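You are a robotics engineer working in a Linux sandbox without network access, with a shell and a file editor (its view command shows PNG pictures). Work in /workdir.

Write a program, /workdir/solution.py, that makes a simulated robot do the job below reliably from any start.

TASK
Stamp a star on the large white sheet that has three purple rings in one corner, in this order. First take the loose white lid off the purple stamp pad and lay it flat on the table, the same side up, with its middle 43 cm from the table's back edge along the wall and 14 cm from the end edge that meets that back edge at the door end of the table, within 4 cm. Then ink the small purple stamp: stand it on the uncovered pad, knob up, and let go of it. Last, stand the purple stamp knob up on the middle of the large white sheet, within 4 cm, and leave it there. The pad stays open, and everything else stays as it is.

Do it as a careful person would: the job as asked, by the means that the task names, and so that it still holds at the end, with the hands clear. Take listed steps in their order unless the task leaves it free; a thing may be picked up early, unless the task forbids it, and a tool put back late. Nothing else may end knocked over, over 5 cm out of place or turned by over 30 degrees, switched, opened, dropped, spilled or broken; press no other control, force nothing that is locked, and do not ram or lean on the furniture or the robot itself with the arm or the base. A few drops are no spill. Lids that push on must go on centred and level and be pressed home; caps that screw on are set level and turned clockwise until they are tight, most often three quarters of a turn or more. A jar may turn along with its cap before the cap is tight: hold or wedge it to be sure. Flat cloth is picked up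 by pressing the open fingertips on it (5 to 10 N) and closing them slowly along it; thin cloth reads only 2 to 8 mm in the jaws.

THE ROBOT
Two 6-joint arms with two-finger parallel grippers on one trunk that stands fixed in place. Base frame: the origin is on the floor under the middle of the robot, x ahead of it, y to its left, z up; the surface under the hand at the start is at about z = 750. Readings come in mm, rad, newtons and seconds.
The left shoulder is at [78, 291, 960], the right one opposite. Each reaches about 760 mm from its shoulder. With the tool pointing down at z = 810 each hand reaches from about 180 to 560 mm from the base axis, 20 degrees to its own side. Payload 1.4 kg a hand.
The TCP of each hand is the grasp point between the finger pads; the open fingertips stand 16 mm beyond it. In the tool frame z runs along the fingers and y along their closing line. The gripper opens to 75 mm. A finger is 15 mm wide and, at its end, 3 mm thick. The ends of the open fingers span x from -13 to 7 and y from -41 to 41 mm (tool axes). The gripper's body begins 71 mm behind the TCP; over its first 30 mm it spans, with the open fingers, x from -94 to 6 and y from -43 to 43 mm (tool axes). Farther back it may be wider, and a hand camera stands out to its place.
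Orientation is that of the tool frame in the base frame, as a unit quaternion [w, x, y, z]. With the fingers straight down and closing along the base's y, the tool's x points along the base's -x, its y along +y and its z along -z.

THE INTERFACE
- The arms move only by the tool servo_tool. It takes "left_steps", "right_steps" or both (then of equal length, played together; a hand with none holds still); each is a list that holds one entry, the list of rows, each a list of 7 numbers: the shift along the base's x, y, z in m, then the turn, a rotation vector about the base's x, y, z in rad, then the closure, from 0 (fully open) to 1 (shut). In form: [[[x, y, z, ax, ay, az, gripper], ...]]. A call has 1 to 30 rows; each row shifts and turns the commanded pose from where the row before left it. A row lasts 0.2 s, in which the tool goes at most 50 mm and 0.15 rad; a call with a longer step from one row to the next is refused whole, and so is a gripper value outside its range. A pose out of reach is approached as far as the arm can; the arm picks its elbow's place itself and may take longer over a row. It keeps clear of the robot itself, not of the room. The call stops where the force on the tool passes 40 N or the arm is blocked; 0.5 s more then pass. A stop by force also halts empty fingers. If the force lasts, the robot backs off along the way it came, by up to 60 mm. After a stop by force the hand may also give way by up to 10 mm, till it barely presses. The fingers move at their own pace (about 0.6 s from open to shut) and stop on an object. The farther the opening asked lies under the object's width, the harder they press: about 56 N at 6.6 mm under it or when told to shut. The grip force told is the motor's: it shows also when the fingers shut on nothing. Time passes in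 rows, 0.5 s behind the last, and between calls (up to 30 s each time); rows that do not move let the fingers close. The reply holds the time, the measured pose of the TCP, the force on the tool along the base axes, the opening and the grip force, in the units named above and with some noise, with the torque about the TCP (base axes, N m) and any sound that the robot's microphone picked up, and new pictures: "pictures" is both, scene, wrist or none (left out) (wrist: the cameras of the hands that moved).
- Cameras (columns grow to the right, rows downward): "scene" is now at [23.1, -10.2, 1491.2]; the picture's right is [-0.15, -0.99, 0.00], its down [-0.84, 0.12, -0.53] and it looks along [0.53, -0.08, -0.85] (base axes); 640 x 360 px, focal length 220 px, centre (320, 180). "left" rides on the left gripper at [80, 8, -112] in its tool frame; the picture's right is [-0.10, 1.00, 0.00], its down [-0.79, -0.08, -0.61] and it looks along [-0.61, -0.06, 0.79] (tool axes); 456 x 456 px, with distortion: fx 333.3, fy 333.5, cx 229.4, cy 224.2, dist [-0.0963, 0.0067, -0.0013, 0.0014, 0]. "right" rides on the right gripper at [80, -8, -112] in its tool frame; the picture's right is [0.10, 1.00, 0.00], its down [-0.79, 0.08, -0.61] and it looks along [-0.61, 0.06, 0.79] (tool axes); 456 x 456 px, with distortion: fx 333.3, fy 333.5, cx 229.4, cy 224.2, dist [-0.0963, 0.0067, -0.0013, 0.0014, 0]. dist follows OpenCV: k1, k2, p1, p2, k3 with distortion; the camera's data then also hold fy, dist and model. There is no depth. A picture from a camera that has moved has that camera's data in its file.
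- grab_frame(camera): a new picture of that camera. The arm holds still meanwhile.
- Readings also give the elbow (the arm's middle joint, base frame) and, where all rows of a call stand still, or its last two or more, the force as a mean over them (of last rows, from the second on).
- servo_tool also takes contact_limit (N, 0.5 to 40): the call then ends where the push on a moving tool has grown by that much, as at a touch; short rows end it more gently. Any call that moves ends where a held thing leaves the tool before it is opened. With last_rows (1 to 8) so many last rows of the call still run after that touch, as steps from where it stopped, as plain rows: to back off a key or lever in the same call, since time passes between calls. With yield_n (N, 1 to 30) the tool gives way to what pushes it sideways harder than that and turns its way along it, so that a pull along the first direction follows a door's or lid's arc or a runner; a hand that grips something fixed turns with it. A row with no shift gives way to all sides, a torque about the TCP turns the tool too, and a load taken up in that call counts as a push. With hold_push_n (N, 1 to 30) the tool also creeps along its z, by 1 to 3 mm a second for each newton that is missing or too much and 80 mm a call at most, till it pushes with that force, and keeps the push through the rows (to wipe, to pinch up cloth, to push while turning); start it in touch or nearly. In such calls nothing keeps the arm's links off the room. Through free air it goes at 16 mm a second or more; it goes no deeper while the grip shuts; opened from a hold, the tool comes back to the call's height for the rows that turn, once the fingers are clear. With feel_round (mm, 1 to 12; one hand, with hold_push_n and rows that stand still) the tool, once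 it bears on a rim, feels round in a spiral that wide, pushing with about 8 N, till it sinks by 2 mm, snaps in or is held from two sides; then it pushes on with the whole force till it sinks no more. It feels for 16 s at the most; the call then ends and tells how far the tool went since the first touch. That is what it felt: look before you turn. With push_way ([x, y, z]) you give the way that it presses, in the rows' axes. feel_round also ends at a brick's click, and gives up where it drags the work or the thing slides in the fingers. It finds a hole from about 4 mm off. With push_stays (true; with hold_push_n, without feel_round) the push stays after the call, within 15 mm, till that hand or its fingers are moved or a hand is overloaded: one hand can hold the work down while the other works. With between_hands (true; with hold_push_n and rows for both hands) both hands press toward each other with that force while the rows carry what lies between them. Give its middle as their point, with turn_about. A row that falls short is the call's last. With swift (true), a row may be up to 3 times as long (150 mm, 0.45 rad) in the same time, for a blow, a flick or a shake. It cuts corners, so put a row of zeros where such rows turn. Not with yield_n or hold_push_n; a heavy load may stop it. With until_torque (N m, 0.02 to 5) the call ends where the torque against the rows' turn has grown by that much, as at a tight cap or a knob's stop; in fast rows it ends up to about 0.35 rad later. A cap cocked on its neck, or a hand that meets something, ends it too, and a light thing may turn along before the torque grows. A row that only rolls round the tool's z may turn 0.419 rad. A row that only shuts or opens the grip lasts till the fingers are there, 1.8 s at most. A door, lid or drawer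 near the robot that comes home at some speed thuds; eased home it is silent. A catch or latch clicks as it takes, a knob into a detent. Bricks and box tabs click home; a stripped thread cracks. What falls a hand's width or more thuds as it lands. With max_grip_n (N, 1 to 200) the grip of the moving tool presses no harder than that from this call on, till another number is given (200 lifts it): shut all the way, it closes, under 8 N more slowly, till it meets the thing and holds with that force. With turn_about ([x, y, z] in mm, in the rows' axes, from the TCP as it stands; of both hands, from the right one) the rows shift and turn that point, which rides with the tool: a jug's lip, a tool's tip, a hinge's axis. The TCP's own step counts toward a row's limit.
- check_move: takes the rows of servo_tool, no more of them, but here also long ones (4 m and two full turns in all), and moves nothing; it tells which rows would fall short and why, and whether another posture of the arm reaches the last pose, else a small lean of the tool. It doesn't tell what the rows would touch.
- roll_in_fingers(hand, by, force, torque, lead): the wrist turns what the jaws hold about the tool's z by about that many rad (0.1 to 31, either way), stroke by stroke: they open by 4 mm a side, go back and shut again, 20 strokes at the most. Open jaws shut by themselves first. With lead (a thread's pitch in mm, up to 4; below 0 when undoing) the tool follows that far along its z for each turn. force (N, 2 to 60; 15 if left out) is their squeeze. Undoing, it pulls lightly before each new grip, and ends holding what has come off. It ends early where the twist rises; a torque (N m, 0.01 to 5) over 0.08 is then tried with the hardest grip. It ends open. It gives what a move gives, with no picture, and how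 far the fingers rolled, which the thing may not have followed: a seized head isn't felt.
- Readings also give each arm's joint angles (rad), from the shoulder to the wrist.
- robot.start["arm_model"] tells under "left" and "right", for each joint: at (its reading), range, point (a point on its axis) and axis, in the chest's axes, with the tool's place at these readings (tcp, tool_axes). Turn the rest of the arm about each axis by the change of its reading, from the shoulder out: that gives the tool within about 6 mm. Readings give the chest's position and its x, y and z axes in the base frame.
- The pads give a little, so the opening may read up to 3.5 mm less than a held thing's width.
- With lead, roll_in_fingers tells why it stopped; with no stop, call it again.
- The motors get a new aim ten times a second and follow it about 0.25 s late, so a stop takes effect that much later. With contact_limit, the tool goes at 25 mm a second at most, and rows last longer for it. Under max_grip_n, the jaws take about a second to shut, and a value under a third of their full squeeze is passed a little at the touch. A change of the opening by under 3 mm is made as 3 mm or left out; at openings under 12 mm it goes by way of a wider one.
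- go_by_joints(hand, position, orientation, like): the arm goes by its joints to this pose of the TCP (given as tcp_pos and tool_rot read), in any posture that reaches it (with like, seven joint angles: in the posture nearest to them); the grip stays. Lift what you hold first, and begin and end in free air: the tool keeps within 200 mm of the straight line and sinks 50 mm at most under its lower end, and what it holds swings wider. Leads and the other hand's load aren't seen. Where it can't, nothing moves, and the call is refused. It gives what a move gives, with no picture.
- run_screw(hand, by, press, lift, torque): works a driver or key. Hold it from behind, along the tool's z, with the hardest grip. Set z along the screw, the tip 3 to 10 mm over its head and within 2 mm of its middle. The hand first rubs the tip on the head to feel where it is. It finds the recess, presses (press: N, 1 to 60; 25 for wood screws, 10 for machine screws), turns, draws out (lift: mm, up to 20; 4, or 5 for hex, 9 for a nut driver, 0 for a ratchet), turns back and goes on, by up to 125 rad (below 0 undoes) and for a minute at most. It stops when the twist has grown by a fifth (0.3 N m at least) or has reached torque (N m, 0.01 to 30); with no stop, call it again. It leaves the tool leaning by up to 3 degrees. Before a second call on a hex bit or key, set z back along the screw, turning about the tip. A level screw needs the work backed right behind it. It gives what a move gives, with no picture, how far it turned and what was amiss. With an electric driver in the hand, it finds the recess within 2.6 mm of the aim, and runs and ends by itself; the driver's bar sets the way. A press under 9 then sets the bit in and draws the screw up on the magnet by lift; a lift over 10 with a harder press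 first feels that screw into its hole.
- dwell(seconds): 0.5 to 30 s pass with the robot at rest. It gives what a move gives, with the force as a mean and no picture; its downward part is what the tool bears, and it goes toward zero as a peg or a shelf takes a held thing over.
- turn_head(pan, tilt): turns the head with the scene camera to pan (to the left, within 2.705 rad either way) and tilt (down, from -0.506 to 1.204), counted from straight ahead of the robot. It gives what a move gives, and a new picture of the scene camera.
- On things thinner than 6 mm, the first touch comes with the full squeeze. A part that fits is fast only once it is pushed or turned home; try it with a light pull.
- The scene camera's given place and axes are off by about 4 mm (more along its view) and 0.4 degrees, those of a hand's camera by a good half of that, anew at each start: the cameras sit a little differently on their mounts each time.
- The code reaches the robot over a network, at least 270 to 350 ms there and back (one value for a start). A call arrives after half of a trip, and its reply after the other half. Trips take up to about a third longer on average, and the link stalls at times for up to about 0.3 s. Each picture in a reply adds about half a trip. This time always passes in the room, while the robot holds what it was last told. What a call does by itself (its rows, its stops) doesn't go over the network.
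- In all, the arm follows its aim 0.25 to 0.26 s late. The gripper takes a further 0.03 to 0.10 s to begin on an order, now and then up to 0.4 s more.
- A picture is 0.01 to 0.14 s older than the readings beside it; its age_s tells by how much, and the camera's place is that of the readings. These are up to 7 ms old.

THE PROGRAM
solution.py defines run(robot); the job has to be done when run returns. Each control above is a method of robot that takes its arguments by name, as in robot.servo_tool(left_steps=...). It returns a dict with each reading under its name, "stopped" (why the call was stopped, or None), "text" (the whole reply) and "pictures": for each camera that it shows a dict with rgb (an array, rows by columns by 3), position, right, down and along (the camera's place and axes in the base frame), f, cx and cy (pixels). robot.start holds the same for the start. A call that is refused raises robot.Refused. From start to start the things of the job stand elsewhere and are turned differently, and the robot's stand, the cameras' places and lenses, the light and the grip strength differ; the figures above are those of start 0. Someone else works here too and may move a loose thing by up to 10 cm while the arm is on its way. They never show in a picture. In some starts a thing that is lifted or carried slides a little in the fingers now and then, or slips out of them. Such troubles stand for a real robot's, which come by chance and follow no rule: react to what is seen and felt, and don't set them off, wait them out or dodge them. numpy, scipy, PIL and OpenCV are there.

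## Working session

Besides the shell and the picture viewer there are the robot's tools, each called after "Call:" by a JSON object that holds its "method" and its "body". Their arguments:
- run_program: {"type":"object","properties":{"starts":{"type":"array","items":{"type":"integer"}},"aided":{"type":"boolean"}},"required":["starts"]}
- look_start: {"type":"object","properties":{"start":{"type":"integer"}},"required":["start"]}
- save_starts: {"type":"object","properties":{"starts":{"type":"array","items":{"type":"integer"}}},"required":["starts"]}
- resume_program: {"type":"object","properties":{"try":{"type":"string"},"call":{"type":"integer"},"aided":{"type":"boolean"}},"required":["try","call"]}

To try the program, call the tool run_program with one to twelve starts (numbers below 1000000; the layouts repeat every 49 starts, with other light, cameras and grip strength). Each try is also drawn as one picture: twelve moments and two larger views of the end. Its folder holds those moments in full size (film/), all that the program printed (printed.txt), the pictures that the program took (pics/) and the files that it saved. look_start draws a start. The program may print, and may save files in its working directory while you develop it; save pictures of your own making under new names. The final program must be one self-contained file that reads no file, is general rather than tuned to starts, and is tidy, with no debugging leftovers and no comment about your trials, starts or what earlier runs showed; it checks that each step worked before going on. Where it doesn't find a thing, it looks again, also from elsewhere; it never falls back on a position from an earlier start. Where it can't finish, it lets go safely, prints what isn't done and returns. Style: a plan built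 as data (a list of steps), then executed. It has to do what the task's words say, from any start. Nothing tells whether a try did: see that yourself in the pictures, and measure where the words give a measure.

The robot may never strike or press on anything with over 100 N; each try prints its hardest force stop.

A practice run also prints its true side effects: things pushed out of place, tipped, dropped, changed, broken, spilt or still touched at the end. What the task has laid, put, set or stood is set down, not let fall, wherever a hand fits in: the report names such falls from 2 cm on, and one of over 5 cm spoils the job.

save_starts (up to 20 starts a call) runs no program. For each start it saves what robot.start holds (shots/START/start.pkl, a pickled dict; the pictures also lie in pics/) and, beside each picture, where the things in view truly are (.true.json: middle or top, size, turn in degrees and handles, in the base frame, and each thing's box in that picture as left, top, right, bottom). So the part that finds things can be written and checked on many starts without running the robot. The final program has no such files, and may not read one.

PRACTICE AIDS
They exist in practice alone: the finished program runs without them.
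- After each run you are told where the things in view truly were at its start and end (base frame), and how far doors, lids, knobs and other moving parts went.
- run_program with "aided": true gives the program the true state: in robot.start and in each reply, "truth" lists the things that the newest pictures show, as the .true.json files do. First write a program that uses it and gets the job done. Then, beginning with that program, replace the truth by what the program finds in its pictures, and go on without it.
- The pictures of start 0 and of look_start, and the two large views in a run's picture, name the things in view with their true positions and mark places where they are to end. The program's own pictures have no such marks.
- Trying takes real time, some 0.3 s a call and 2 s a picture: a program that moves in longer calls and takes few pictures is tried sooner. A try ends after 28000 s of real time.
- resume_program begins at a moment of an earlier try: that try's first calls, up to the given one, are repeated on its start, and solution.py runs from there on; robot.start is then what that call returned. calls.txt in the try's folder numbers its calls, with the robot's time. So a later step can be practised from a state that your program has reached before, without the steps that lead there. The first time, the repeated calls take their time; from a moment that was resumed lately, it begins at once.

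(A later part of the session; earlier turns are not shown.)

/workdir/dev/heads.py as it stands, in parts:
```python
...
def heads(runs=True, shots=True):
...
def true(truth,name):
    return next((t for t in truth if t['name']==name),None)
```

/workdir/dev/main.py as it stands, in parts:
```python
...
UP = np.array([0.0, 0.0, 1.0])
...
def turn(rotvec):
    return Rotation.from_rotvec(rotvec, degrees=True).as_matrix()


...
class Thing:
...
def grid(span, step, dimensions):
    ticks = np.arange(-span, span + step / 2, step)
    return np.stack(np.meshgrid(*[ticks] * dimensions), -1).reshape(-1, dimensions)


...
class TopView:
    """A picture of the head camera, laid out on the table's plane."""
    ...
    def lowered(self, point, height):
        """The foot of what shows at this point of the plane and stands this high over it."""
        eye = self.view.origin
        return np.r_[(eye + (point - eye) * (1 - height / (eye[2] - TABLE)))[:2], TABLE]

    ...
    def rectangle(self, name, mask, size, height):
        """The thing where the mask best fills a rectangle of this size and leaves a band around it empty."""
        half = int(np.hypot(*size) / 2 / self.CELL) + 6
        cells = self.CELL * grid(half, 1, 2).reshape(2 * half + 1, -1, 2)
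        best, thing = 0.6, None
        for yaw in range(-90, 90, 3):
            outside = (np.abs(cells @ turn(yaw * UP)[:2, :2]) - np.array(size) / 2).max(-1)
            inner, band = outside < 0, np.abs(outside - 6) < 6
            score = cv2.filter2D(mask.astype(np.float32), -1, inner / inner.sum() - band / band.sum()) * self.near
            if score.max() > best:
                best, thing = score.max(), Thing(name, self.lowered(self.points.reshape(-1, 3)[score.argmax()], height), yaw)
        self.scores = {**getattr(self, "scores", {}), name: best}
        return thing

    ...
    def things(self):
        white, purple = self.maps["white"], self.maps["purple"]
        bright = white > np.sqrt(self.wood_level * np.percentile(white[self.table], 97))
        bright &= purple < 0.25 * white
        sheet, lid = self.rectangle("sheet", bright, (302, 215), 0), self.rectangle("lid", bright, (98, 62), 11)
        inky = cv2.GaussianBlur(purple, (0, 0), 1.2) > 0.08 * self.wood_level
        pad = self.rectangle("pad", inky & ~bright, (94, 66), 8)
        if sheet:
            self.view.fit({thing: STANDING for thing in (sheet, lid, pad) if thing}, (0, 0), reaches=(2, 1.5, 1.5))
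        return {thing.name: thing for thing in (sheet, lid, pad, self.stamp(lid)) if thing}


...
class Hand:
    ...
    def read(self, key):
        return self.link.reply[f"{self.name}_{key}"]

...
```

```bash
cd /workdir; sed -n 420,842p dev/main.py
```

```text
    def pose(self):
        p, R = self.reading()
        return p + R @ self.error[3:], R @ turn(self.error[:3])

    def as_read(self, p, R):
        R = R @ turn(self.error[:3]).T
        return p - R @ self.error[3:], R

    def bearing(self, point):
        return azimuth_of(point - self.points[0])

    def chain(self, q):
        """The tool's pose at these joint angles, and how it moves with each joint."""
        rot, shift, points, axes = np.eye(3), np.zeros(3), [], []
        for point, axis, angle in zip(self.points, self.axes, q - self.at):
            points.append(rot @ point + shift)
            axes.append(rot @ axis)
            joint = turn(np.degrees(angle) * axis)
            shift, rot = shift + rot @ (point - joint @ point), rot @ joint
        tcp, axes = rot @ self.home[0] + shift, np.array(axes)
        return (tcp, rot @ self.home[1]), np.vstack([np.cross(axes, tcp - np.array(points)).T, axes.T])

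    def jacobian(self):
        return self.chain(np.array(self.read("joint angles"))[self.JOINTS])[1]

    def elbow_bend(self, p, R):
        """The elbow's bend in rad with the tool at this pose; 0 if that is out of reach."""
        q, weights = self.at.copy(), np.repeat([1, 200], 3)
        for _ in range(40):
            pose, jacobian = self.chain(q)
            miss, jacobian = weights * gap(pose, self.as_read(p, R)), weights[:, None] * jacobian
            if np.linalg.norm(miss) < 0.3:
                return q[2]
            step = np.linalg.solve(jacobian.T @ jacobian + 25 * np.eye(6), jacobian.T @ miss)
            q = np.clip(q + step * min(1, 0.3 / np.abs(step).max()), *self.limits.T)
        return 0.0

    def send(self, steps, opening=None, **options):
        """Run these rows (mm and rad), then set the jaws to the opening. Fails if stopped or if the load is gone."""
        rows = [[*map(float, np.r_[step[:3] / 1000, step[3:]]), self.closure] for step in steps]
        if opening is not None:
            self.closure = 1 - opening / FULL_OPENING
            rows += [[0.0] * 6 + [self.closure]] * 6
        self.parked = False
        stopped = self.link.call("servo_tool", **{f"{self.name}_steps": [rows]}, **options)["stopped"]
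        if self.load and not self.has(self.load):
            name, self.load = self.load.name, None
            raise Failed(f"the {name} slipped out of the fingers")
        if stopped:
            self.lead = np.zeros(6)
            raise Failed(f"the {self.name} hand was stopped: {stopped}")

    def servo(self, way, shares):
        """Go this way, a share of it in each row, and stand still. A first row takes up the joints' slack in the
        direction of the move."""
        before, jacobian = self.reading(), self.jacobian()
        turns, slack = np.linalg.solve(jacobian, np.c_[way, self.lead]).T
        lead = jacobian @ np.where(np.abs(turns) > 0.002, self.SLACK * np.sign(turns), slack)
        self.send([lead - self.lead, *np.outer(shares, way), *np.zeros((2, 6))])
        missing, jacobian = way - gap(before, self.reading()), self.jacobian()
        self.lead = jacobian @ np.clip(np.linalg.solve(jacobian, lead + missing), -self.SLACK, self.SLACK)

    def has(self, thing):
        least, most = GRIPS[thing.name].widths
        return least < self.opening < most

    def move(self, p, R, pace=30.0):
        """Go straight to a pose, by up to `pace` mm a row, easing in and out."""
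        way = gap(self.reading(), self.as_read(p, R))
        count = int(min(np.ceil(max(np.linalg.norm(way[:3]) / pace, np.linalg.norm(way[3:]) / 0.09)) + 1, 27))
        weights = np.minimum(np.minimum(np.arange(count) + 1, count - np.arange(count)), 2.0)
        self.servo(way, weights / weights.sum())

    def settle(self, p, R, within, pace=8.0):
        """Move again and again by what is missing, since the soft joints stop short."""
        for _ in range(6):
            missing = gap(self.pose(), (p, R))
            if np.linalg.norm(missing[:3]) < within and np.linalg.norm(missing[3:]) < 0.025:
                return
            self.move(p, R, pace)
            if self.push > 12:
                raise Failed(f"the {self.name} hand bears on something")

    def stand_load(self, height, opening):
        """Creep down to just over the height at which the load stands, then touch down and open in one call,
        because paper creeps away under a thing that is pressed on it."""
        for _ in range(10):
            over = self.pose()[0][2] - height
            if over < 5:
                break
            self.servo(max(2, over / 4) * DOWN, [1])
        self.load = None
        self.send([np.clip(self.pose()[0][2] - height + 1, 0, 6) * DOWN, 0 * DOWN], opening)

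    def withdraw(self):
        """Lift the open hand off what stands between its fingers, and up over everything on the table."""
        for height, pace in ((50, 8), (110, 15)):
            p, R = self.pose()
            if p[2] < TABLE + height - 10:
                back = 0.4 * (height - 50) * heading(self.bearing(p))
                self.move(np.r_[p[:2], TABLE + height] - back, R, pace)

    def park(self):
        """Swing the hand aside, out of the head's view."""
        if not self.parked:
            self.withdraw()
            side, self.closure = 1 if self.name == "left" else -1, 0.0
            self.move(np.array([230, side * 520, TABLE + 250]), tool_axes(side * 50, 0), pace=35)
            self.parked = True

    def look(self, freedom, doubt, span=0):
        """Take a picture and fit the things and the hand's error to it. Gives how well each thing matched."""
        view = View(self.link.picture(self.name), self.grey, self.reading(), self.mount)
        view.hide_gripper(self.opening)
        view.error = self.error.copy()
        matched = view.fit(freedom, doubt, span)
        if max(matched.values()) > 0.5:
            self.error = view.error
        return matched


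# ---------------------------------------------------------------- grips

def lid_grip(hand, lid, lean):
    """The tool's pose on the lid. Along one long side the pad lies bare, so the jaws take the lid's near end wall,
    turned a little so that the finger on that side bears on the wall's corner and stands off the pad."""
    side = 1 if lid.axes[:, 0] @ (lid.foot - hand.points[0]) > 0 else -1
    azimuth = lid.yaw + (10 if side > 0 else 170)
    R = tool_axes(azimuth, lean)
    corner = lid.place([-46 * side, 31.5, 0])
    p = corner - 6.5 * heading(azimuth) - 32.7 * side * heading(azimuth + 90)
    p[2] = max(corner[2] + 2.2, TABLE + 3.5) - (R @ FINGERTIP)[2]
    return p, R


def stamp_grip(hand, stamp, lean):
    """The tool's pose on the stamp's knob, leaning no more than keeps the hand's camera off the table."""
    azimuth = hand.bearing(stamp.foot)
    while True:
        R = tool_axes(azimuth, lean)
        p = stamp.foot + 14.5 * UP - R @ FINGERTIP + 1.0 * heading(azimuth)
        if (p + R @ CAMERA)[2] > CAMERA_LOWEST:
            return p, R
        lean -= 1


# The stages of the approach are (height over the grip, tolerance, whether to look from there).
Grip = namedtuple("Grip", "pose opening force widths stages")
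GRIPS = {"lid": Grip(lid_grip, 75.0, 14, (56.0, 70.0), [(45, 8.0, True), (20, 3.5, True), (0, 2.4, True)]),
         "stamp": Grip(stamp_grip, 52.0, 25, (8.0, 19.0), [(45, 8.0, True), (20, 5.0, True), (0, 3.2, False)])}


def least_lean(hand, *things):
    """The least lean with which the hand can hold each of these, and lift it, with its elbow still bent."""
    for lean in range(28, 63, 2):
        poses = (GRIPS[thing.name].pose(hand, thing, lean) for thing in things)
        if all(hand.elbow_bend(p + 20 * UP, R) > np.interp(lean, [42, 56, 62], [0.95, 0.6, 0.35]) for p, R in poses):
            return lean
    return np.inf


# ---------------------------------------------------------------- the job

class Scene:
    """What the head knows: where the things stand, and where they are to go."""

    def __init__(self, link, hands):
        self.link, self.hands = link, hands
        self.things, self.corner, self.to_wall = {}, None, None
        self.gazes, self.gaze = deque([(0.15, 0.9), (0.4, 0.95), (-0.1, 0.85), (0.15, 1.05)]), None

    def top_view(self):
        if self.gaze != self.gazes[0]:
            self.link.call("turn_head", pan=self.gazes[0][0], tilt=self.gazes[0][1])
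            self.gaze = self.gazes[0]
        return TopView(self.link.picture("scene"))

    def survey(self):
        """With the hands aside, find everything anew, turning the head elsewhere while something is missing."""
        for hand in self.hands:
            hand.park()
        for _ in self.gazes.copy():
            try:
                return self.find(self.top_view())
            except Failed as failure:
                trouble = failure
                self.gazes.rotate(-1)
        raise trouble

    def find(self, top):
        if self.corner is None:
            self.corner, self.to_wall = top.corner()
        self.things = top.things()
        lid, pad, stamp = (self.things.get(name) for name in ("lid", "pad", "stamp"))
        if lid and not pad and apart(lid.foot, self.lid_place().foot) > 60:
            self.things["pad"] = Thing("pad", lid.foot, lid.yaw)
            lid.foot[2] += LID_ON_PAD
        if stamp and pad and pad.holds(top.lowered(stamp.foot, INK_HEIGHT), 3):
            stamp.foot = top.lowered(stamp.foot, INK_HEIGHT) + INK_HEIGHT * UP
        for name in SHAPES:
            if name not in self.things:
                raise Failed(f"the {name} was not found")

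    def lid_place(self):
        foot = self.corner - LID_FROM_BACK_EDGE * heading(self.to_wall) - LID_FROM_END_EDGE * heading(self.to_wall + 90)
        yaw = self.to_wall - 90
        return Thing("lid", foot, yaw if self.things["lid"].axes[:, 0] @ heading(yaw) > 0 else yaw + 180)

    def ink_place(self):
        """On the ink; toward the right shoulder where the pad is a long reach for the hand that takes the stamp on."""
        pad, shoulder = self.things["pad"], self.hands[1].points[0]
        way = np.sign((shoulder - pad.foot) @ pad.axes) * np.interp(apart(shoulder, pad.foot), [620, 690], [0, 1])
        return Thing("stamp", pad.place([19 * way[0], 6 * way[1], INK_HEIGHT]))

    def sheet_place(self):
        return Thing("stamp", self.things["sheet"].foot)

    def lid_is_laid(self):
        return apart(self.things["lid"].foot, self.lid_place().foot) < 25

    def stamp_is_on_pad(self):
        return self.things["pad"].holds(self.things["stamp"].foot, 10)

    def stamp_is_on_sheet(self):
        return apart(self.things["stamp"].foot, self.things["sheet"].foot) < 32


class Transfer:
    """One try at a step: its methods are the actions that the plan lists."""

    def __init__(self, scene, step):
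        self.scene, self.step, self.grip = scene, step, GRIPS[step.thing]
        self.thing, self.pad, self.sheet = (scene.things[name] for name in (step.thing, "pad", "sheet"))
        self.hand = min(scene.hands, key=lambda hand: least_lean(hand, self.thing, self.target))
        self.lean, self.hold, self.origin, self.level = None, None, None, None

    @property
    def target(self):
        return self.step.target(self.scene)

    def landmarks(self):
        """The sheet steadies the hand's fit, unless the camera is so low that it shows as a mere sliver."""
        p, R = self.hand.pose()
        return {self.sheet: FIXED} if (p + R @ CAMERA)[2] > TABLE + 45 else {}

    def sight(self, doubt, span):
        """Find the standing thing anew in the hand's camera."""
        freedom = {**self.landmarks(), self.thing: STANDING}
        if self.thing.name == "stamp" and self.pad.holds(self.thing.foot):
            freedom[self.pad] = STANDING
        matched = self.hand.look(freedom, doubt, span)
        if matched[self.thing.name] < 0.55 and self.hand.look({self.thing: STANDING}, (0, 0), 45)[self.thing.name] < 0.7:
            raise Failed(f"the {self.thing.name} is not where it was seen")
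        return matched

    def inspect(self):
        """Look at the thing from above and behind, with the sheet in the same picture."""
        aim = self.thing.foot + 0.25 * (self.sheet.foot - self.thing.foot) * (self.thing.name == "stamp")
        azimuth = self.hand.bearing(aim)
        self.hand.closure = 1 - self.grip.opening / FULL_OPENING
        self.hand.move(aim + 115 * UP - min(130, apart(aim, self.hand.points[0]) - 280) * heading(azimuth), tool_axes(azimuth, 26))
        if self.sight((4, 10), span=57)["sheet"] < 0.5:
            raise Failed("the sheet is not where it was seen")

    def orient_lid(self):
        """The head cannot tell the lid's two long sides apart; the hand's camera can."""
        lid, turned = self.thing, Thing("lid", self.thing.foot, self.thing.yaw + 180)
        scores = [self.hand.look({**self.landmarks(), one: STANDING}, (1, 4))["lid"] for one in (turned, lid)]
        if scores[0] > scores[1]:
            lid.foot, lid.axes = turned.foot, turned.axes

    def approach(self):
        """Close in on the thing in stages."""
        self.lean = least_lean(self.hand, self.thing, self.target)
        if self.lean == np.inf:
            raise Failed(f"the {self.thing.name} or its place is out of reach")
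        for height, within, looking in self.grip.stages:
            for _ in range(3):
                p, R = self.grip.pose(self.hand, self.thing, self.lean)
                self.hand.settle(p + height * UP, R, within, pace=20 if height > 40 else 8)
                if looking:
                    self.sight((0.8, 4), span=21)
                miss = np.linalg.norm(self.grip.pose(self.hand, self.thing, self.lean)[0] + height * UP - self.hand.pose()[0])
                if miss < 1.6 * within:
                    break
            if miss > within + 4:
                raise Failed(f"the {self.hand.name} hand does not get to the {self.thing.name}")

    def take(self):
        """Grip the thing and lift it just clear of what lies on its way."""
        self.hand.send([], opening=0, max_grip_n=self.grip.force)
        if not self.hand.has(self.thing):
            raise Failed(f"the fingers did not get hold of the {self.thing.name}")
        self.hand.load, self.origin = self.thing, Thing(self.thing.name, self.thing.foot, self.thing.yaw)
        p, R = self.hand.pose()
        self.hold = (self.thing.foot - p) @ R * [1, self.thing.name == "lid", 1]
        stamp, way = self.scene.things["stamp"], np.linspace(self.thing.foot, self.target.foot, 12)
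        in_the_way = stamp is not self.thing and min(apart(stamp.foot, point) for point in way) < 70
        self.level = TABLE + (36 if in_the_way else 22)
        self.hand.settle(p + (self.level - self.thing.foot[2]) * UP, R, 4.0, pace=6)

    def sight_load(self, others, span):
        """Look at the held thing, which may have slid in the fingers, and at others. Gives how well each matched."""
        p, R = self.hand.pose()
        self.thing.foot = p + R @ self.hold
        matched = self.hand.look({**others, self.thing: LOOSE}, (0.7, 3) if others else (0, 0), span)
        if matched[self.thing.name] > 0.55:
            p, R = self.hand.pose()
            self.hold = (self.thing.foot - p) @ R
        return matched

    def check_pad_stayed(self):
        if self.origin.foot[2] > TABLE:
            self.pad.foot, self.pad.axes = self.origin.foot - LID_ON_PAD * UP, self.origin.axes
            if self.sight_load({**self.landmarks(), self.pad: STANDING}, span=0)["pad"] < 0.3:
                raise Failed("the pad did not stay on the table")

    def pose_on(self, place):
        """The tool's pose with the held thing standing at this place."""
        R = self.grip.pose(self.hand, place, self.lean)[1]
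        return place.foot - R @ self.hold, R

    def carry(self, place=None):
        """Carry to over the place, in short legs so that the load keeps its height."""
        place = place or self.target
        (p0, R0), (p, R) = self.hand.pose(), self.pose_on(place)
        p[2] += self.level - place.foot[2]
        way, legs = gap((p0, R0), (p, R)), int(apart(p, p0) / 80) + 1
        for share in np.arange(1, legs + 1) / legs:
            self.hand.move(p0 + share * way[:3], turn(np.degrees(share * way[3:])) @ R0, pace=14)

    def aim_at_pad(self):
        for _ in range(3):
            if self.sight_load({self.pad: STANDING}, span=24)["pad"] < 0.5:
                raise Failed("the pad is not where it was seen")
            if apart(self.pose_on(self.target)[0], self.hand.pose()[0]) < 8:
                return
            self.carry()

    def aim_at_sheet(self):
        for _ in range(3):
            if self.scene.top_view().view.fit({self.sheet: STANDING}, (0, 0), span=33)["sheet"] < 0.35:
                raise Failed("the sheet is not where it was seen")
            if apart(self.pose_on(self.target)[0], self.hand.pose()[0]) < 12:
                break
            self.carry()
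        self.sight_load(self.landmarks(), span=0)

    def set_down(self, place=None):
        """Stand the held thing at the place, let go and lift the hand off."""
        place = place or self.target
        p, R = self.pose_on(place)
        self.hand.settle(p + 9 * UP, R, 3.5, pace=6)
        self.let_go(p[2])
        self.thing.foot[2], self.thing.axes = place.foot[2], place.axes

    def let_go(self, height):
        if self.hand.load:
            self.hand.stand_load(height, self.grip.opening)
            p, R = self.hand.pose()
            self.thing.foot = p + R @ self.hold
        else:
            self.hand.send([], self.grip.opening)
        self.hand.withdraw()

    def abandon(self):
        """Put back what is held, or else set it down where it is, and draw the hand away."""
        if self.hand.load:
            with suppress(Failed):
                self.carry(self.origin)
                self.set_down(self.origin)
        if not self.hand.parked:
            with suppress(Failed):
                self.let_go(TABLE - (self.hand.pose()[1] @ self.hold)[2] if self.hand.load else None)


# A lasting step has to hold at the end too; any other only has to have held once.
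Step = namedtuple("Step", "words thing target holds lasting actions")
PLAN = [
    Step("lay the lid on the table", "lid", Scene.lid_place, Scene.lid_is_laid, True,
         [Transfer.inspect, Transfer.orient_lid, Transfer.approach, Transfer.take, Transfer.check_pad_stayed,
          Transfer.carry, Transfer.set_down, Transfer.inspect]),
    Step("stand the stamp on the pad", "stamp", Scene.ink_place, Scene.stamp_is_on_pad, False,
         [Transfer.inspect, Transfer.approach, Transfer.take, Transfer.carry, Transfer.aim_at_pad,
          Transfer.set_down, Transfer.inspect]),
    Step("stand the stamp on the sheet", "stamp", Scene.sheet_place, Scene.stamp_is_on_sheet, True,
         [Transfer.inspect, Transfer.approach, Transfer.take, Transfer.carry, Transfer.aim_at_sheet,
          Transfer.set_down, Transfer.inspect]),
]
TRIES = 12


def steps_left(scene, done):
    """The plan from the first step that is still to do."""
    for number, step in enumerate(PLAN):
        if step.holds(scene):
            done.add(number)
        elif step.lasting or number not in done:
            return PLAN[number:]
    return []


def run(robot):
    link = Link(robot)
    scene = Scene(link, [Hand(link, "left"), Hand(link, "right")])
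    left, done = PLAN, set()
    for tries_left in range(TRIES, -1, -1):
        transfer = None
        try:
            scene.survey()
            left = steps_left(scene, done)
            if not left or not tries_left:
                break
            transfer = Transfer(scene, left[0])
            for action in left[0].actions:
                action(transfer)
        except Failed as failure:
            print(f"Trouble at '{left[0].words}': {failure}")
            scene.gazes.rotate(-1)
            if transfer:
                transfer.abandon()
    print("Not done: " + "; ".join(step.words for step in left) if left else "Done.")
```

```bash
cd /workdir; cat dev/testhead.py dev/wrap.py dev/mk.sh dev/show.py dev/sum.py dev/mont.py
```

```text
import sys,time; sys.path.insert(0,'/workdir/dev')
from heads import *
from main import *
cv2.setNumThreads(1)
np.set_printoptions(precision=0,suppress=True)
names={'lid':'stamp pad lid','pad':'stamp pad','stamp':'star stamp','sheet':'stamped sheet'}
def one(h):
    tag,p,tr=h
    sc=Scene(None,None); T=None
    try: T=TopView(p); sc.find(T); msg=''
    except Failed as f: msg=str(f)
    row='';worst=0;D={}
    for k,n in names.items():
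        t=true(tr,n)
        if t and k in sc.things:
            d=sc.things[k].foot[:2]-np.array(t['centre'][:2]); D[k]=d
            y=(sc.things[k].yaw-t['yaw']+90)%180-90 if k in('lid','pad') else 0
            row+=f' {k}{d}'+(f'y{y:.0f}' if abs(y)>2.5 else ''); worst=max(worst,np.linalg.norm(d-D.get('lid')) if 'lid' in D else 99, abs(y)*3)
    sco=getattr(T,'scores',{})
    return tag,row,msg,worst,sco
if __name__=='__main__':
    from multiprocessing import Pool
    H=[h for h in heads(shots='-s' in sys.argv) if not h[0].startswith(('008','009','010','011')) and not (h[0].startswith('013_start11') and int(h[0].split('#')[1])>137)]
    only=[a for a in sys.argv[1:] if a[0]!='-']
    if only: H=[h for h in H if h[0].startswith(tuple(only))]
    t=time.time(); R=Pool(2).map(one,H); bad=0
    for tag,row,msg,worst,sco in R:
        if msg or worst>12 or '-v' in sys.argv: print(tag.ljust(16),row,msg,{k:round(float(v),2) for k,v in sco.items()}); bad+=1
    print(bad,'of',len(H),round((time.time()-t)*2/len(H),1),'s each')
    for k in ('sheet','lid','pad'): print(k,np.sort([round(float(r[4][k])*100) for r in R if k in r[4] and r[4][k]>0.6])[:12])


# ======== development wrapper ========
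import pickle, copy, time
np.set_printoptions(precision=1, suppress=True, linewidth=220)
LOG = []
SPY = False
def _tr(reply):
    return ' '.join(f"{t['name'].split()[-1]}{[int(v) for v in t['centre'][:2]]}z{t['foot_top_z'][0]:.0f}y{t['yaw']:.0f}t{t['tilt']}" for t in reply.get('truth', []) if "tilt" in t and t["name"] in ("star stamp", "stamp pad", "stamp pad lid")) + ''.join(f" sheet{[int(v) for v in t['centre'][:2]]}" for t in reply.get('truth', []) if t["name"] == "stamped sheet")
def _th(t):
    return f"{t.name}{t.foot}y{t.yaw:.1f}t{np.degrees(np.arccos(min(1,t.axes[2,2]))):.0f}"
_call = Link.call
def call(self, control, **a):
    if SPY and control == 'servo_tool': a['pictures'] = 'scene'
    r = _call(self, control, **a)
    LOG.append(dict(kind='call', n=getattr(self, 'n', 0) + 1, control=control, args=a, reply={k: v for k, v in r.items() if k != 'pictures'}))
    self.n = getattr(self, 'n', 0) + 1
    if control == 'servo_tool':
        h = 'left' if 'left_steps' in a else 'right'
        rows = np.array(a[h + '_steps'][0])
        print(f"  #{self.n} t{r['t']} {h[0]} d{rows[:,:3].sum(0)*1000} at{np.array(r[h+'_tcp_pos'])} F{np.array(r.get(h+'_mean force',r[h+'_contact_force']))} w{r[h+'_gripper_width']} g{r[h+'_grasp_force']} el{r[h+'_joint angles'][3]:.2f} cam{(np.array(r[h+'_tcp_pos'])+Rotation.from_quat(np.roll(r[h+'_tool_rot'],-1)).apply(CAMERA))[2]:.0f}", _tr(r) if SPY else '', r['stopped'] or '', [l for l in r['text'].split('\n') if 'sound' in l or 'heard' in l or 'short' in l] or '')
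    return r
Link.call = call
def picture(self, camera):
    self.shot = self.robot.grab_frame(camera=camera); Link.one = self
    self.n = getattr(self, 'n', 0) + 1
    return self.shot['pictures'][camera]
Link.picture = picture
_fit = View.fit
def fit(self, freedom, doubt, span=0, **k):
    self.before = ([(t.name, t.foot.copy(), t.axes.copy(), f) for t, f in freedom.items()], self.error.copy(), doubt, span)
    m = _fit(self, freedom, doubt, span, **k)
    View.last = (self, list(freedom), m)
    if self.size[0] > 500 and span:
        print('HEADFIT', m, _th(list(freedom)[0]), '|', _tr(Link.one.shot)); LOG.append(dict(kind='headfit', n=Link.one.n, reply=Link.one.shot, before=self.before))
    return m
View.fit = fit
def _draw(rgb, v, things, name):
    im = rgb[..., ::-1].copy()
    for t in things:
        for u in v.outline(t, things)[1]: im[int(round(u[1])), int(round(u[0]))] = (0, 255, 0)
    cv2.imwrite(name, im)
_look = Hand.look
def look(self, freedom, doubt, span=0):
    m = _look(self, freedom, doubt, span)
    v, things, _ = View.last; r = {**self.link.reply, **self.link.shot}
    print(f"LOOK #{self.link.n} {self.name[0]} err{v.error} tcp{self.pose()[0]}", ' '.join(f"{_th(t)}q{m[t.name]:.2f}" if t.name != 'sheet' else f"sh{m[t.name]:.2f}" for t in things), '|', _tr(r))
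    LOG.append(dict(kind='look', n=self.link.n, hand=self.name, reply=r, grey=self.grey, mount=self.mount, before=v.before))
    _draw(r['pictures'][self.name]['rgb'], v, things, f"v{self.link.n:03d}_{self.name[0]}.png")
    return m
Hand.look = look
_find = Scene.find
def find(self, top):
    try:
        _find(self, top)
    finally:
        LOG.append(dict(kind='head', n=self.link.n, reply=self.link.shot))
        print(f"SURVEY #{self.link.n}", ' '.join(_th(t) for t in self.things.values()), 'goal', self.lid_place().foot if 'lid' in self.things else None, '|', _tr(self.link.shot))
Scene.find = find
def _traced(f):
    def g(t):
        print('==', f.__name__, t.hand.name, t.lean)
        f(t)
        if f.__name__ == 'aim_at_sheet': print('   sheet', _th(t.sheet))
    return g
PLAN = [s._replace(actions=[_traced(a) for a in s.actions]) for s in PLAN]
_lower = Hand.stand_load
def lower(self, height, opening):
    print('   stand at read z', round(height + self.reading()[0][2] - self.pose()[0][2], 1)); _lower(self, height, opening)
Hand.stand_load = lower
_run = run
def run(robot):
    LOG.append(dict(kind='start', n=0, reply=robot.start))
    try:
        _run(robot)
    finally:
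        pickle.dump(LOG, open('log.pkl', 'wb'))
#!/bin/sh
cd /workdir; cat dev/main.py dev/wrap.py | sed "s/^SPY = False/SPY = ${1:-False}/" > solution.py; python3 -c "import ast;ast.parse(open('/workdir/solution.py').read())"
import sys,re
# print a log with the truth shown only where it changes
last={}
for line in open(sys.argv[1]):
    line=line.rstrip()
    def f(m):
        k=m.group(1); v=m.group(0)
        if last.get(k)==v: return ''
        last[k]=v; return v
    line=re.sub(r'(lid|stamp|pad)\[-?\d+, -?\d+\]z\d+y-?\d+t\d+ ?',f,line)
    line=re.sub(r'(sheet)\[-?\d+, -?\d+\] ?',f,line)
    line=re.sub(r' +',' ',line).replace('[ ','[').replace(' ]',']')
    print(line[:250])
"""one paragraph per run: troubles, truth changes"""
import sys,re,glob
for d in sys.argv[1:]:
    L=open(d+'/printed.txt').read().split('\n')
    print('##',d, [l for l in L if l.startswith(('Done','Not done','Traceback'))])
    for i,l in enumerate(L):
        if l.startswith('Trouble') or 'Error' in l: print('   ',i,l[:160])
import sys
from PIL import Image, ImageDraw
def mont(files,out,cols=3,scale=1):
    ims=[Image.open(f).convert('RGB') for f in files]
    ims=[i.resize((int(i.width*scale),int(i.height*scale)),Image.LANCZOS) for i in ims]
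    w=max(i.width for i in ims);h=max(i.height for i in ims)
    m=Image.new('RGB',(w*cols,h*((len(ims)+cols-1)//cols)))
    for k,i in enumerate(ims):
        ImageDraw.Draw(i).text((3,3),files[k].split('/')[-1],fill=(255,255,0))
        m.paste(i,((k%cols)*w,(k//cols)*h))
    m.save(out)
if __name__=='__main__': mont(sys.argv[4:],sys.argv[1],int(sys.argv[2]),float(sys.argv[3]))
```

```bash
cd /workdir; cat dev/heads.py; cat > /tmp/padv.py <<'E'
import sys; sys.path.insert(0,'/workdir/dev')
from heads import *
from main import *
H=[h for h in heads(shots=False) if not h[0].startswith(('008','009','010','011'))]
tiles=[]
for tag,p,tr in H:
    t=true(tr,'stamp pad'); l=true(tr,'stamp pad lid')
    if not t or not l or np.hypot(*(np.array(t['centre'][:2])-l['centre'][:2]))<20: continue
    T=TopView(p)
    c=np.array(t['centre'][:2]); i=int((c[1]+600)/2.5); j=int((c[0]-100)/2.5)
    pu=cv2.GaussianBlur(T.maps['purple'],(0,0),1.2)/T.wood_level
    a=pu[i-32:i+32,j-32:j+32]
    im=cv2.applyColorMap(np.clip((a+0.3)*255/0.9,0,255).astype(np.uint8),cv2.COLORMAP_JET)
    im=cv2.resize(im,None,fx=2.5,fy=2.5,interpolation=cv2.INTER_NEAREST)
    m=cv2.resize((a>0.08).astype(np.uint8),None,fx=2.5,fy=2.5,interpolation=cv2.INTER_NEAREST)
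    cs=cv2.findContours(m,cv2.RETR_LIST,cv2.CHAIN_APPROX_NONE)[0]; cv2.drawContours(im,cs,-1,(0,0,0),1)
    cv2.putText(im,tag.replace('start','s'),(2,12),0,0.4,(255,255,255),1)
    tiles.append(im)
print(len(tiles))
while len(tiles)%8: tiles.append(tiles[0]*0)
cv2.imwrite('/tmp/padv.png',np.vstack([np.hstack(tiles[k:k+8]) for k in range(0,len(tiles),8)]))
E
OMP_NUM_THREADS=1 python3 /tmp/padv.py
```

```text
"""all head pictures with truth: (tag, picture, truth)"""
import pickle, glob, json, os
def heads(runs=True, shots=True):
    out=[]
    if runs:
        for f in sorted(glob.glob('/workdir/runs/*/log.pkl')):
            try: L=pickle.load(open(f,'rb'))
            except Exception: continue
            for l in L:
                if isinstance(l,dict) and l['kind']=='head' and 'truth' in l['reply']:
                    out.append((f.split('/')[-2]+f"#{l['n']}", l['reply']['pictures']['scene'], l['reply']['truth']))
    if shots:
        for d in sorted(glob.glob('/workdir/shots/*'),key=lambda d:int(d.split('/')[-1])):
            s=pickle.load(open(d+'/start.pkl','rb'))
            t=json.load(open(glob.glob(d+'/pics/*scene*.true.json')[0]))
            out.append(('s'+d.split('/')[-1], s['pictures']['scene'], t if isinstance(t,list) else t.get('things',t)))
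    return out
def true(truth,name):
    return next((t for t in truth if t['name']==name),None)
104
```

View /tmp/padv.png

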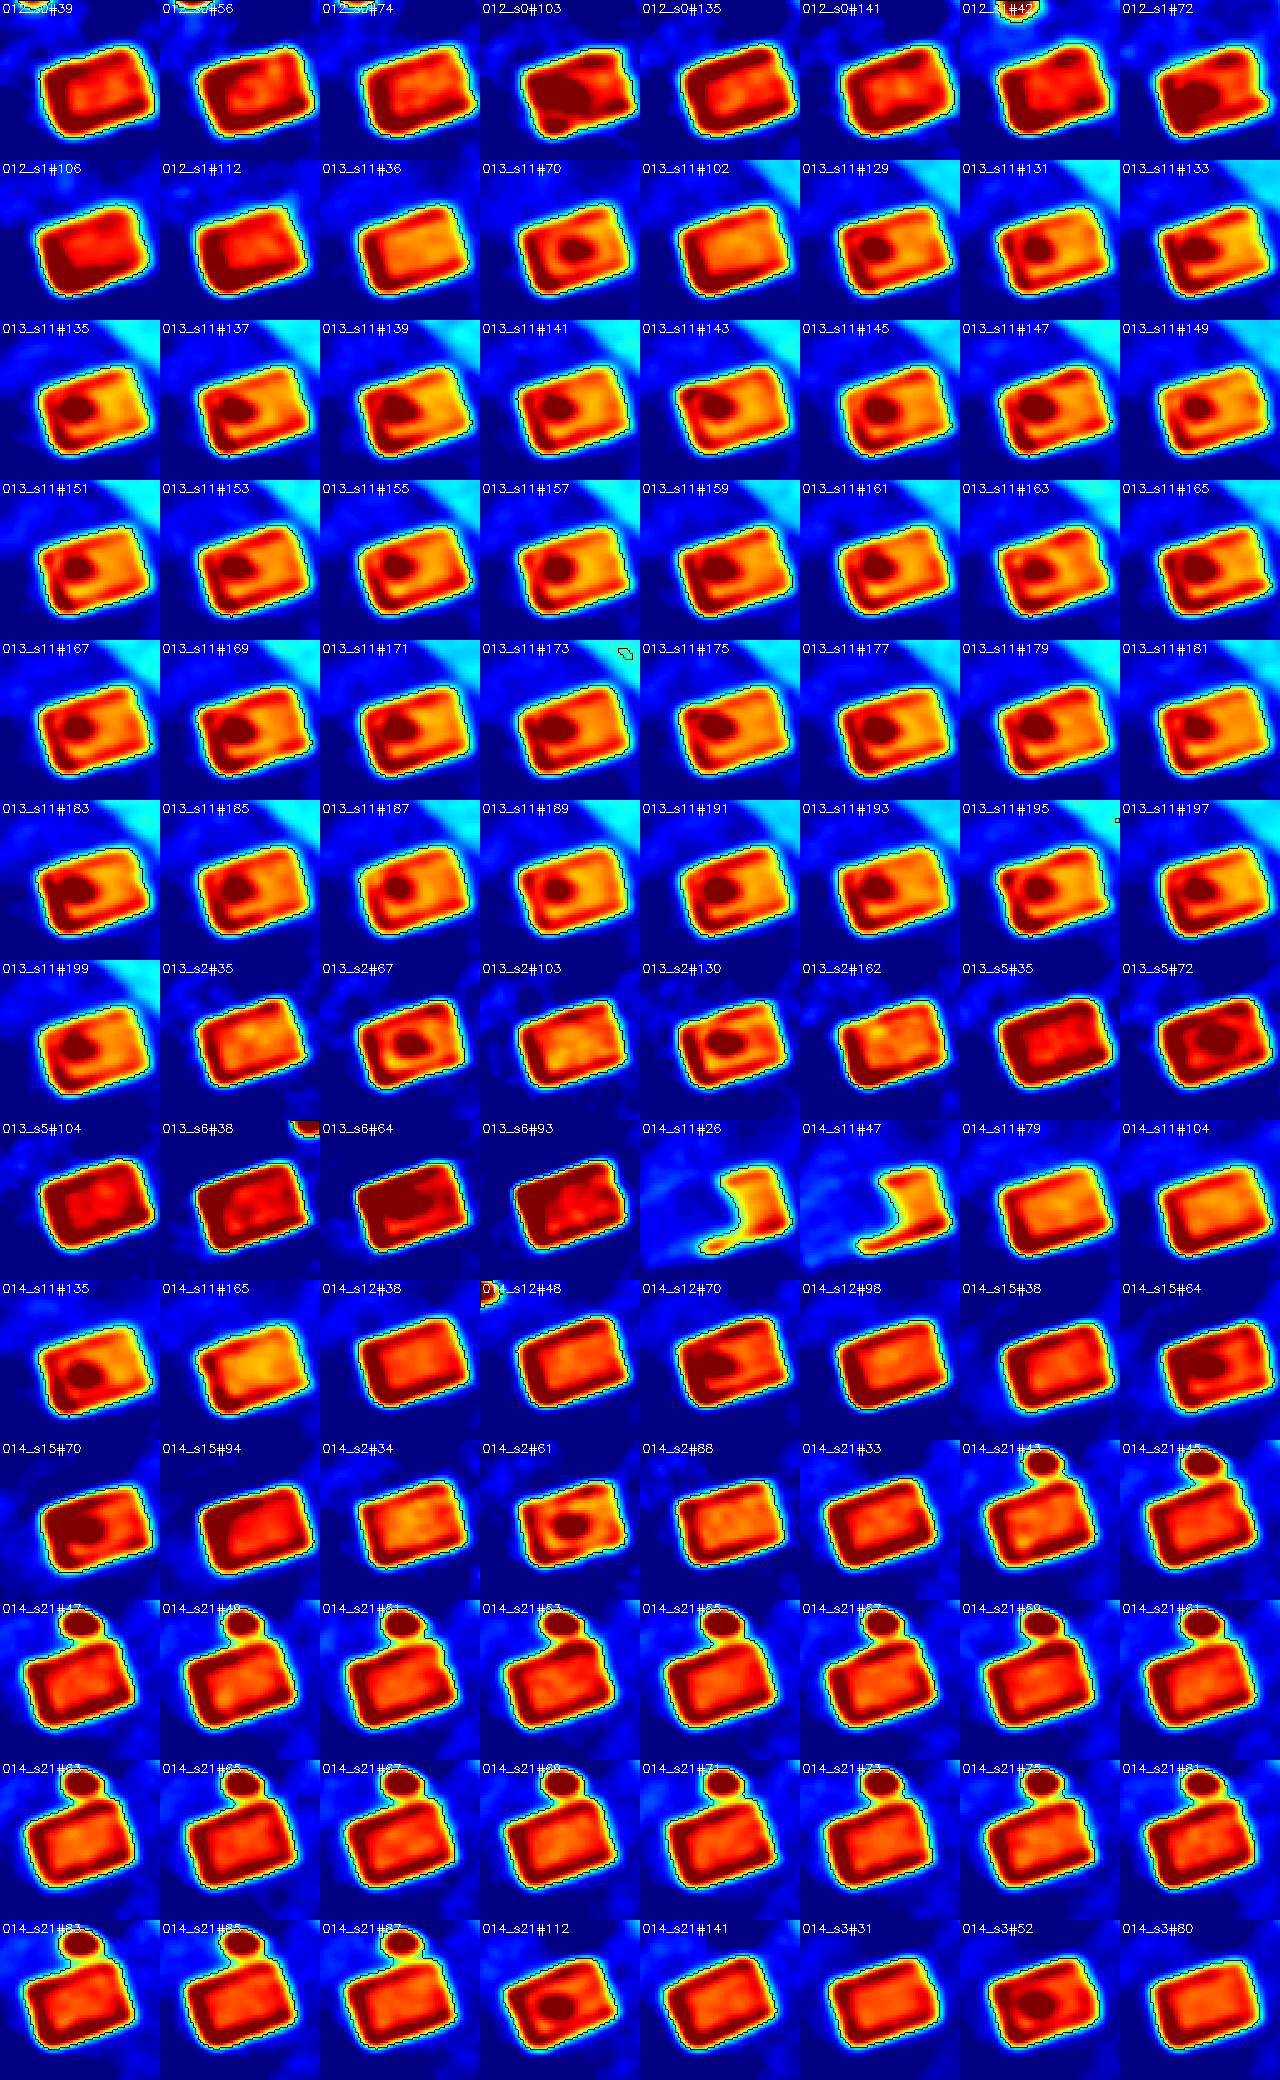

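```bash
cd /workdir; python3 - <<'E'
s=open('dev/main.py').read()
s=s.replace('''        inky = cv2.GaussianBlur(purple, (0, 0), 1.2) > 0.08 * self.wood_level
        pad = self.rectangle("pad", inky & ~bright, (94, 66), 8)
''','''        pad = self.rectangle("pad", (purple > 0.18 * self.wood_level) & ~bright, (100, 68), 8)
''')
old=s[s.index('        half = int(np.hypot(*size)'):s.index('        self.scores =')]
new='''        half, mask = int(np.hypot(*size) / 4 / self.CELL) + 4, mask.astype(np.float32)
        mask, near, points = cv2.blur(mask, (3, 3))[::2, ::2], self.near[::2, ::2], self.points[::2, ::2].reshape(-1, 3)
        cells = 2 * self.CELL * grid(half, 1, 2).reshape(2 * half + 1, -1, 2)
        best, thing = 0.55, None
        for yaw in range(-90, 90, 3):
            outside = (np.abs(cells @ turn(yaw * UP)[:2, :2]) - np.array(size) / 2).max(-1)
            inner, band = np.clip(0.5 - outside / 5, 0, 1), np.clip(1 - np.abs(outside - 8) / 8, 0, 1)
            score = cv2.filter2D(mask, -1, inner / inner.sum() - band / band.sum()) * near
            if score.max() > best:
                best, thing = score.max(), Thing(name, self.lowered(points[score.argmax()], height), yaw)
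'''
s=s.replace(old,new)
open('dev/main.py','w').write(s)
E
sed -i 's/r\[4\]\[k\]>0.6\]/r[4][k]>0.55]/' dev/testhead.py
OMP_NUM_THREADS=1 python3 dev/testhead.py -s
```

```text
014_start11#26    lid[12.  6.]y5 pad[-49.  14.]y-6 stamp[2. 3.] sheet[6. 2.]  {'sheet': 0.94, 'lid': 0.87, 'pad': 0.55}
014_start11#47    lid[11.  6.]y4 pad[-50.  14.]y-7 stamp[4. 3.] sheet[7. 3.]  {'sheet': 0.94, 'lid': 0.88, 'pad': 0.55}
s0                lid[14.  5.] pad[13.  4.] stamp[7. 7.] the sheet was not found {'sheet': 0.55, 'lid': 0.72, 'pad': 0.55}
s1                lid[8. 4.] pad[8. 3.] stamp[1. 4.] the sheet was not found {'sheet': 0.55, 'lid': 0.83, 'pad': 0.55}
s2                stamp[-12.   5.] the lid was not found {'sheet': 0.55, 'lid': 0.55, 'pad': 0.55}
s3                lid[-6. -0.] pad[-7. -1.] the stamp was not found {'sheet': 0.55, 'lid': 0.84, 'pad': 0.55}
s4                stamp[-17.   7.] the lid was not found {'sheet': 0.55, 'lid': 0.55, 'pad': 0.55}
s5                stamp[ 2. -2.] the lid was not found {'sheet': 0.55, 'lid': 0.55, 'pad': 0.55}
s6                lid[2. 0.] pad[ 2. -1.] stamp[-13.   3.] the sheet was not found {'sheet': 0.55, 'lid': 0.82, 'pad': 0.55}
s7                lid[9. 5.] pad[8. 4.] stamp[4. 6.] the sheet was not found {'sheet': 0.55, 'lid': 0.83, 'pad': 0.55}
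s8                lid[-1. -5.] pad[-2. -6.] stamp[-5. -6.] the sheet was not found {'sheet': 0.55, 'lid': 0.85, 'pad': 0.55}
s9                stamp[3. 1.] the lid was not found {'sheet': 0.55, 'lid': 0.55, 'pad': 0.55}
s10               lid[-1.  5.] pad[-2.  4.] stamp[-3.  6.] the sheet was not found {'sheet': 0.55, 'lid': 0.87, 'pad': 0.55}
s11               the table's edges were not found {}
s12               lid[ 3. -1.] pad[ 3. -2.] stamp[ 0. -2.] the sheet was not found {'sheet': 0.55, 'lid': 0.88, 'pad': 0.55}
s13               lid[-1. -0.] pad[-2. -1.] stamp[-4. -1.] the sheet was not found {'sheet': 0.55, 'lid': 0.85, 'pad': 0.55}
s14               lid[2. 9.] pad[2. 8.] stamp[-3.  7.] the sheet was not found {'sheet': 0.55, 'lid': 0.71, 'pad': 0.55}
s15               lid[2. 6.] pad[2. 5.] stamp[-0.  7.] the sheet was not found {'sheet': 0.55, 'lid': 0.81, 'pad': 0.55}
s16               stamp[1. 9.] the lid was not found {'sheet': 0.55, 'lid': 0.55, 'pad': 0.55}
s17               lid[9. 5.] pad[8. 4.] the stamp was not found {'sheet': 0.55, 'lid': 0.81, 'pad': 0.55}
s18               the table's edges were not found {}
s19               stamp[6. 5.] the lid was not found {'sheet': 0.55, 'lid': 0.55, 'pad': 0.55}
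s20               lid[-2.  6.] pad[-2.  4.] stamp[-7.  9.] the sheet was not found {'sheet': 0.55, 'lid': 0.83, 'pad': 0.55}
s21               lid[-11.  -0.] pad[-12.  -1.] stamp[-14.   2.] the sheet was not found {'sheet': 0.55, 'lid': 0.86, 'pad': 0.55}
s22               lid[ 9. -5.] pad[ 8. -6.] the stamp was not found {'sheet': 0.55, 'lid': 0.83, 'pad': 0.55}
s23               the table's edges were not found {}
s24               lid[12.  4.] pad[12.  2.] stamp[7. 4.] the sheet was not found {'sheet': 0.55, 'lid': 0.85, 'pad': 0.55}
s25               the table's edges were not found {}
s26               the table's edges were not found {}
s27               stamp[-1.  2.] the lid was not found {'sheet': 0.55, 'lid': 0.55, 'pad': 0.55}
s28               the table's edges were not found {}
s29               lid[14. -0.] pad[13. -1.] stamp[ 8. -1.] the sheet was not found {'sheet': 0.55, 'lid': 0.79, 'pad': 0.55}
s30               lid[-1. -0.] pad[-2. -1.] stamp[-7.  8.] the sheet was not found {'sheet': 0.55, 'lid': 0.79, 'pad': 0.55}
s31               lid[4. 5.] pad[3. 4.] stamp[0. 2.] the sheet was not found {'sheet': 0.55, 'lid': 0.8, 'pad': 0.55}
s32               lid[ 4. -5.] pad[ 3. -6.] stamp[-0. -5.] the sheet was not found {'sheet': 0.55, 'lid': 0.85, 'pad': 0.55}
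s33               lid[ 4. -5.] pad[ 3. -6.] stamp[-13.  -1.] the sheet was not found {'sheet': 0.55, 'lid': 0.8, 'pad': 0.55}
s34               lid[8. 4.] pad[8. 3.] stamp[-12.  -4.] the sheet was not found {'sheet': 0.55, 'lid': 0.66, 'pad': 0.55}
s35               lid[-188. -414.]y-35 pad[-189. -415.]y-35 stamp[-23.  16.] the sheet was not found {'sheet': 0.55, 'lid': 0.57, 'pad': 0.55}
s36               lid[9. 5.] pad[8. 4.] stamp[10. 17.] the sheet was not found {'sheet': 0.55, 'lid': 0.78, 'pad': 0.55}
s37               stamp[ 4. -2.] the lid was not found {'sheet': 0.55, 'lid': 0.55, 'pad': 0.55}
s38               lid[-1. -0.] pad[-2. -1.] stamp[-14.  -3.] the sheet was not found {'sheet': 0.55, 'lid': 0.8, 'pad': 0.55}
s39               stamp[-7.  3.] the lid was not found {'sheet': 0.55, 'lid': 0.55, 'pad': 0.55}
42 of 125 1.1 s each
sheet [87 87 89 89 90 90 92 92 92 92 92 93]
lid [57 66 71 72 78 79 79 80 80 80 81 81]
pad [83 84 84 84 84 84 84 84 84 84 85 85]
```

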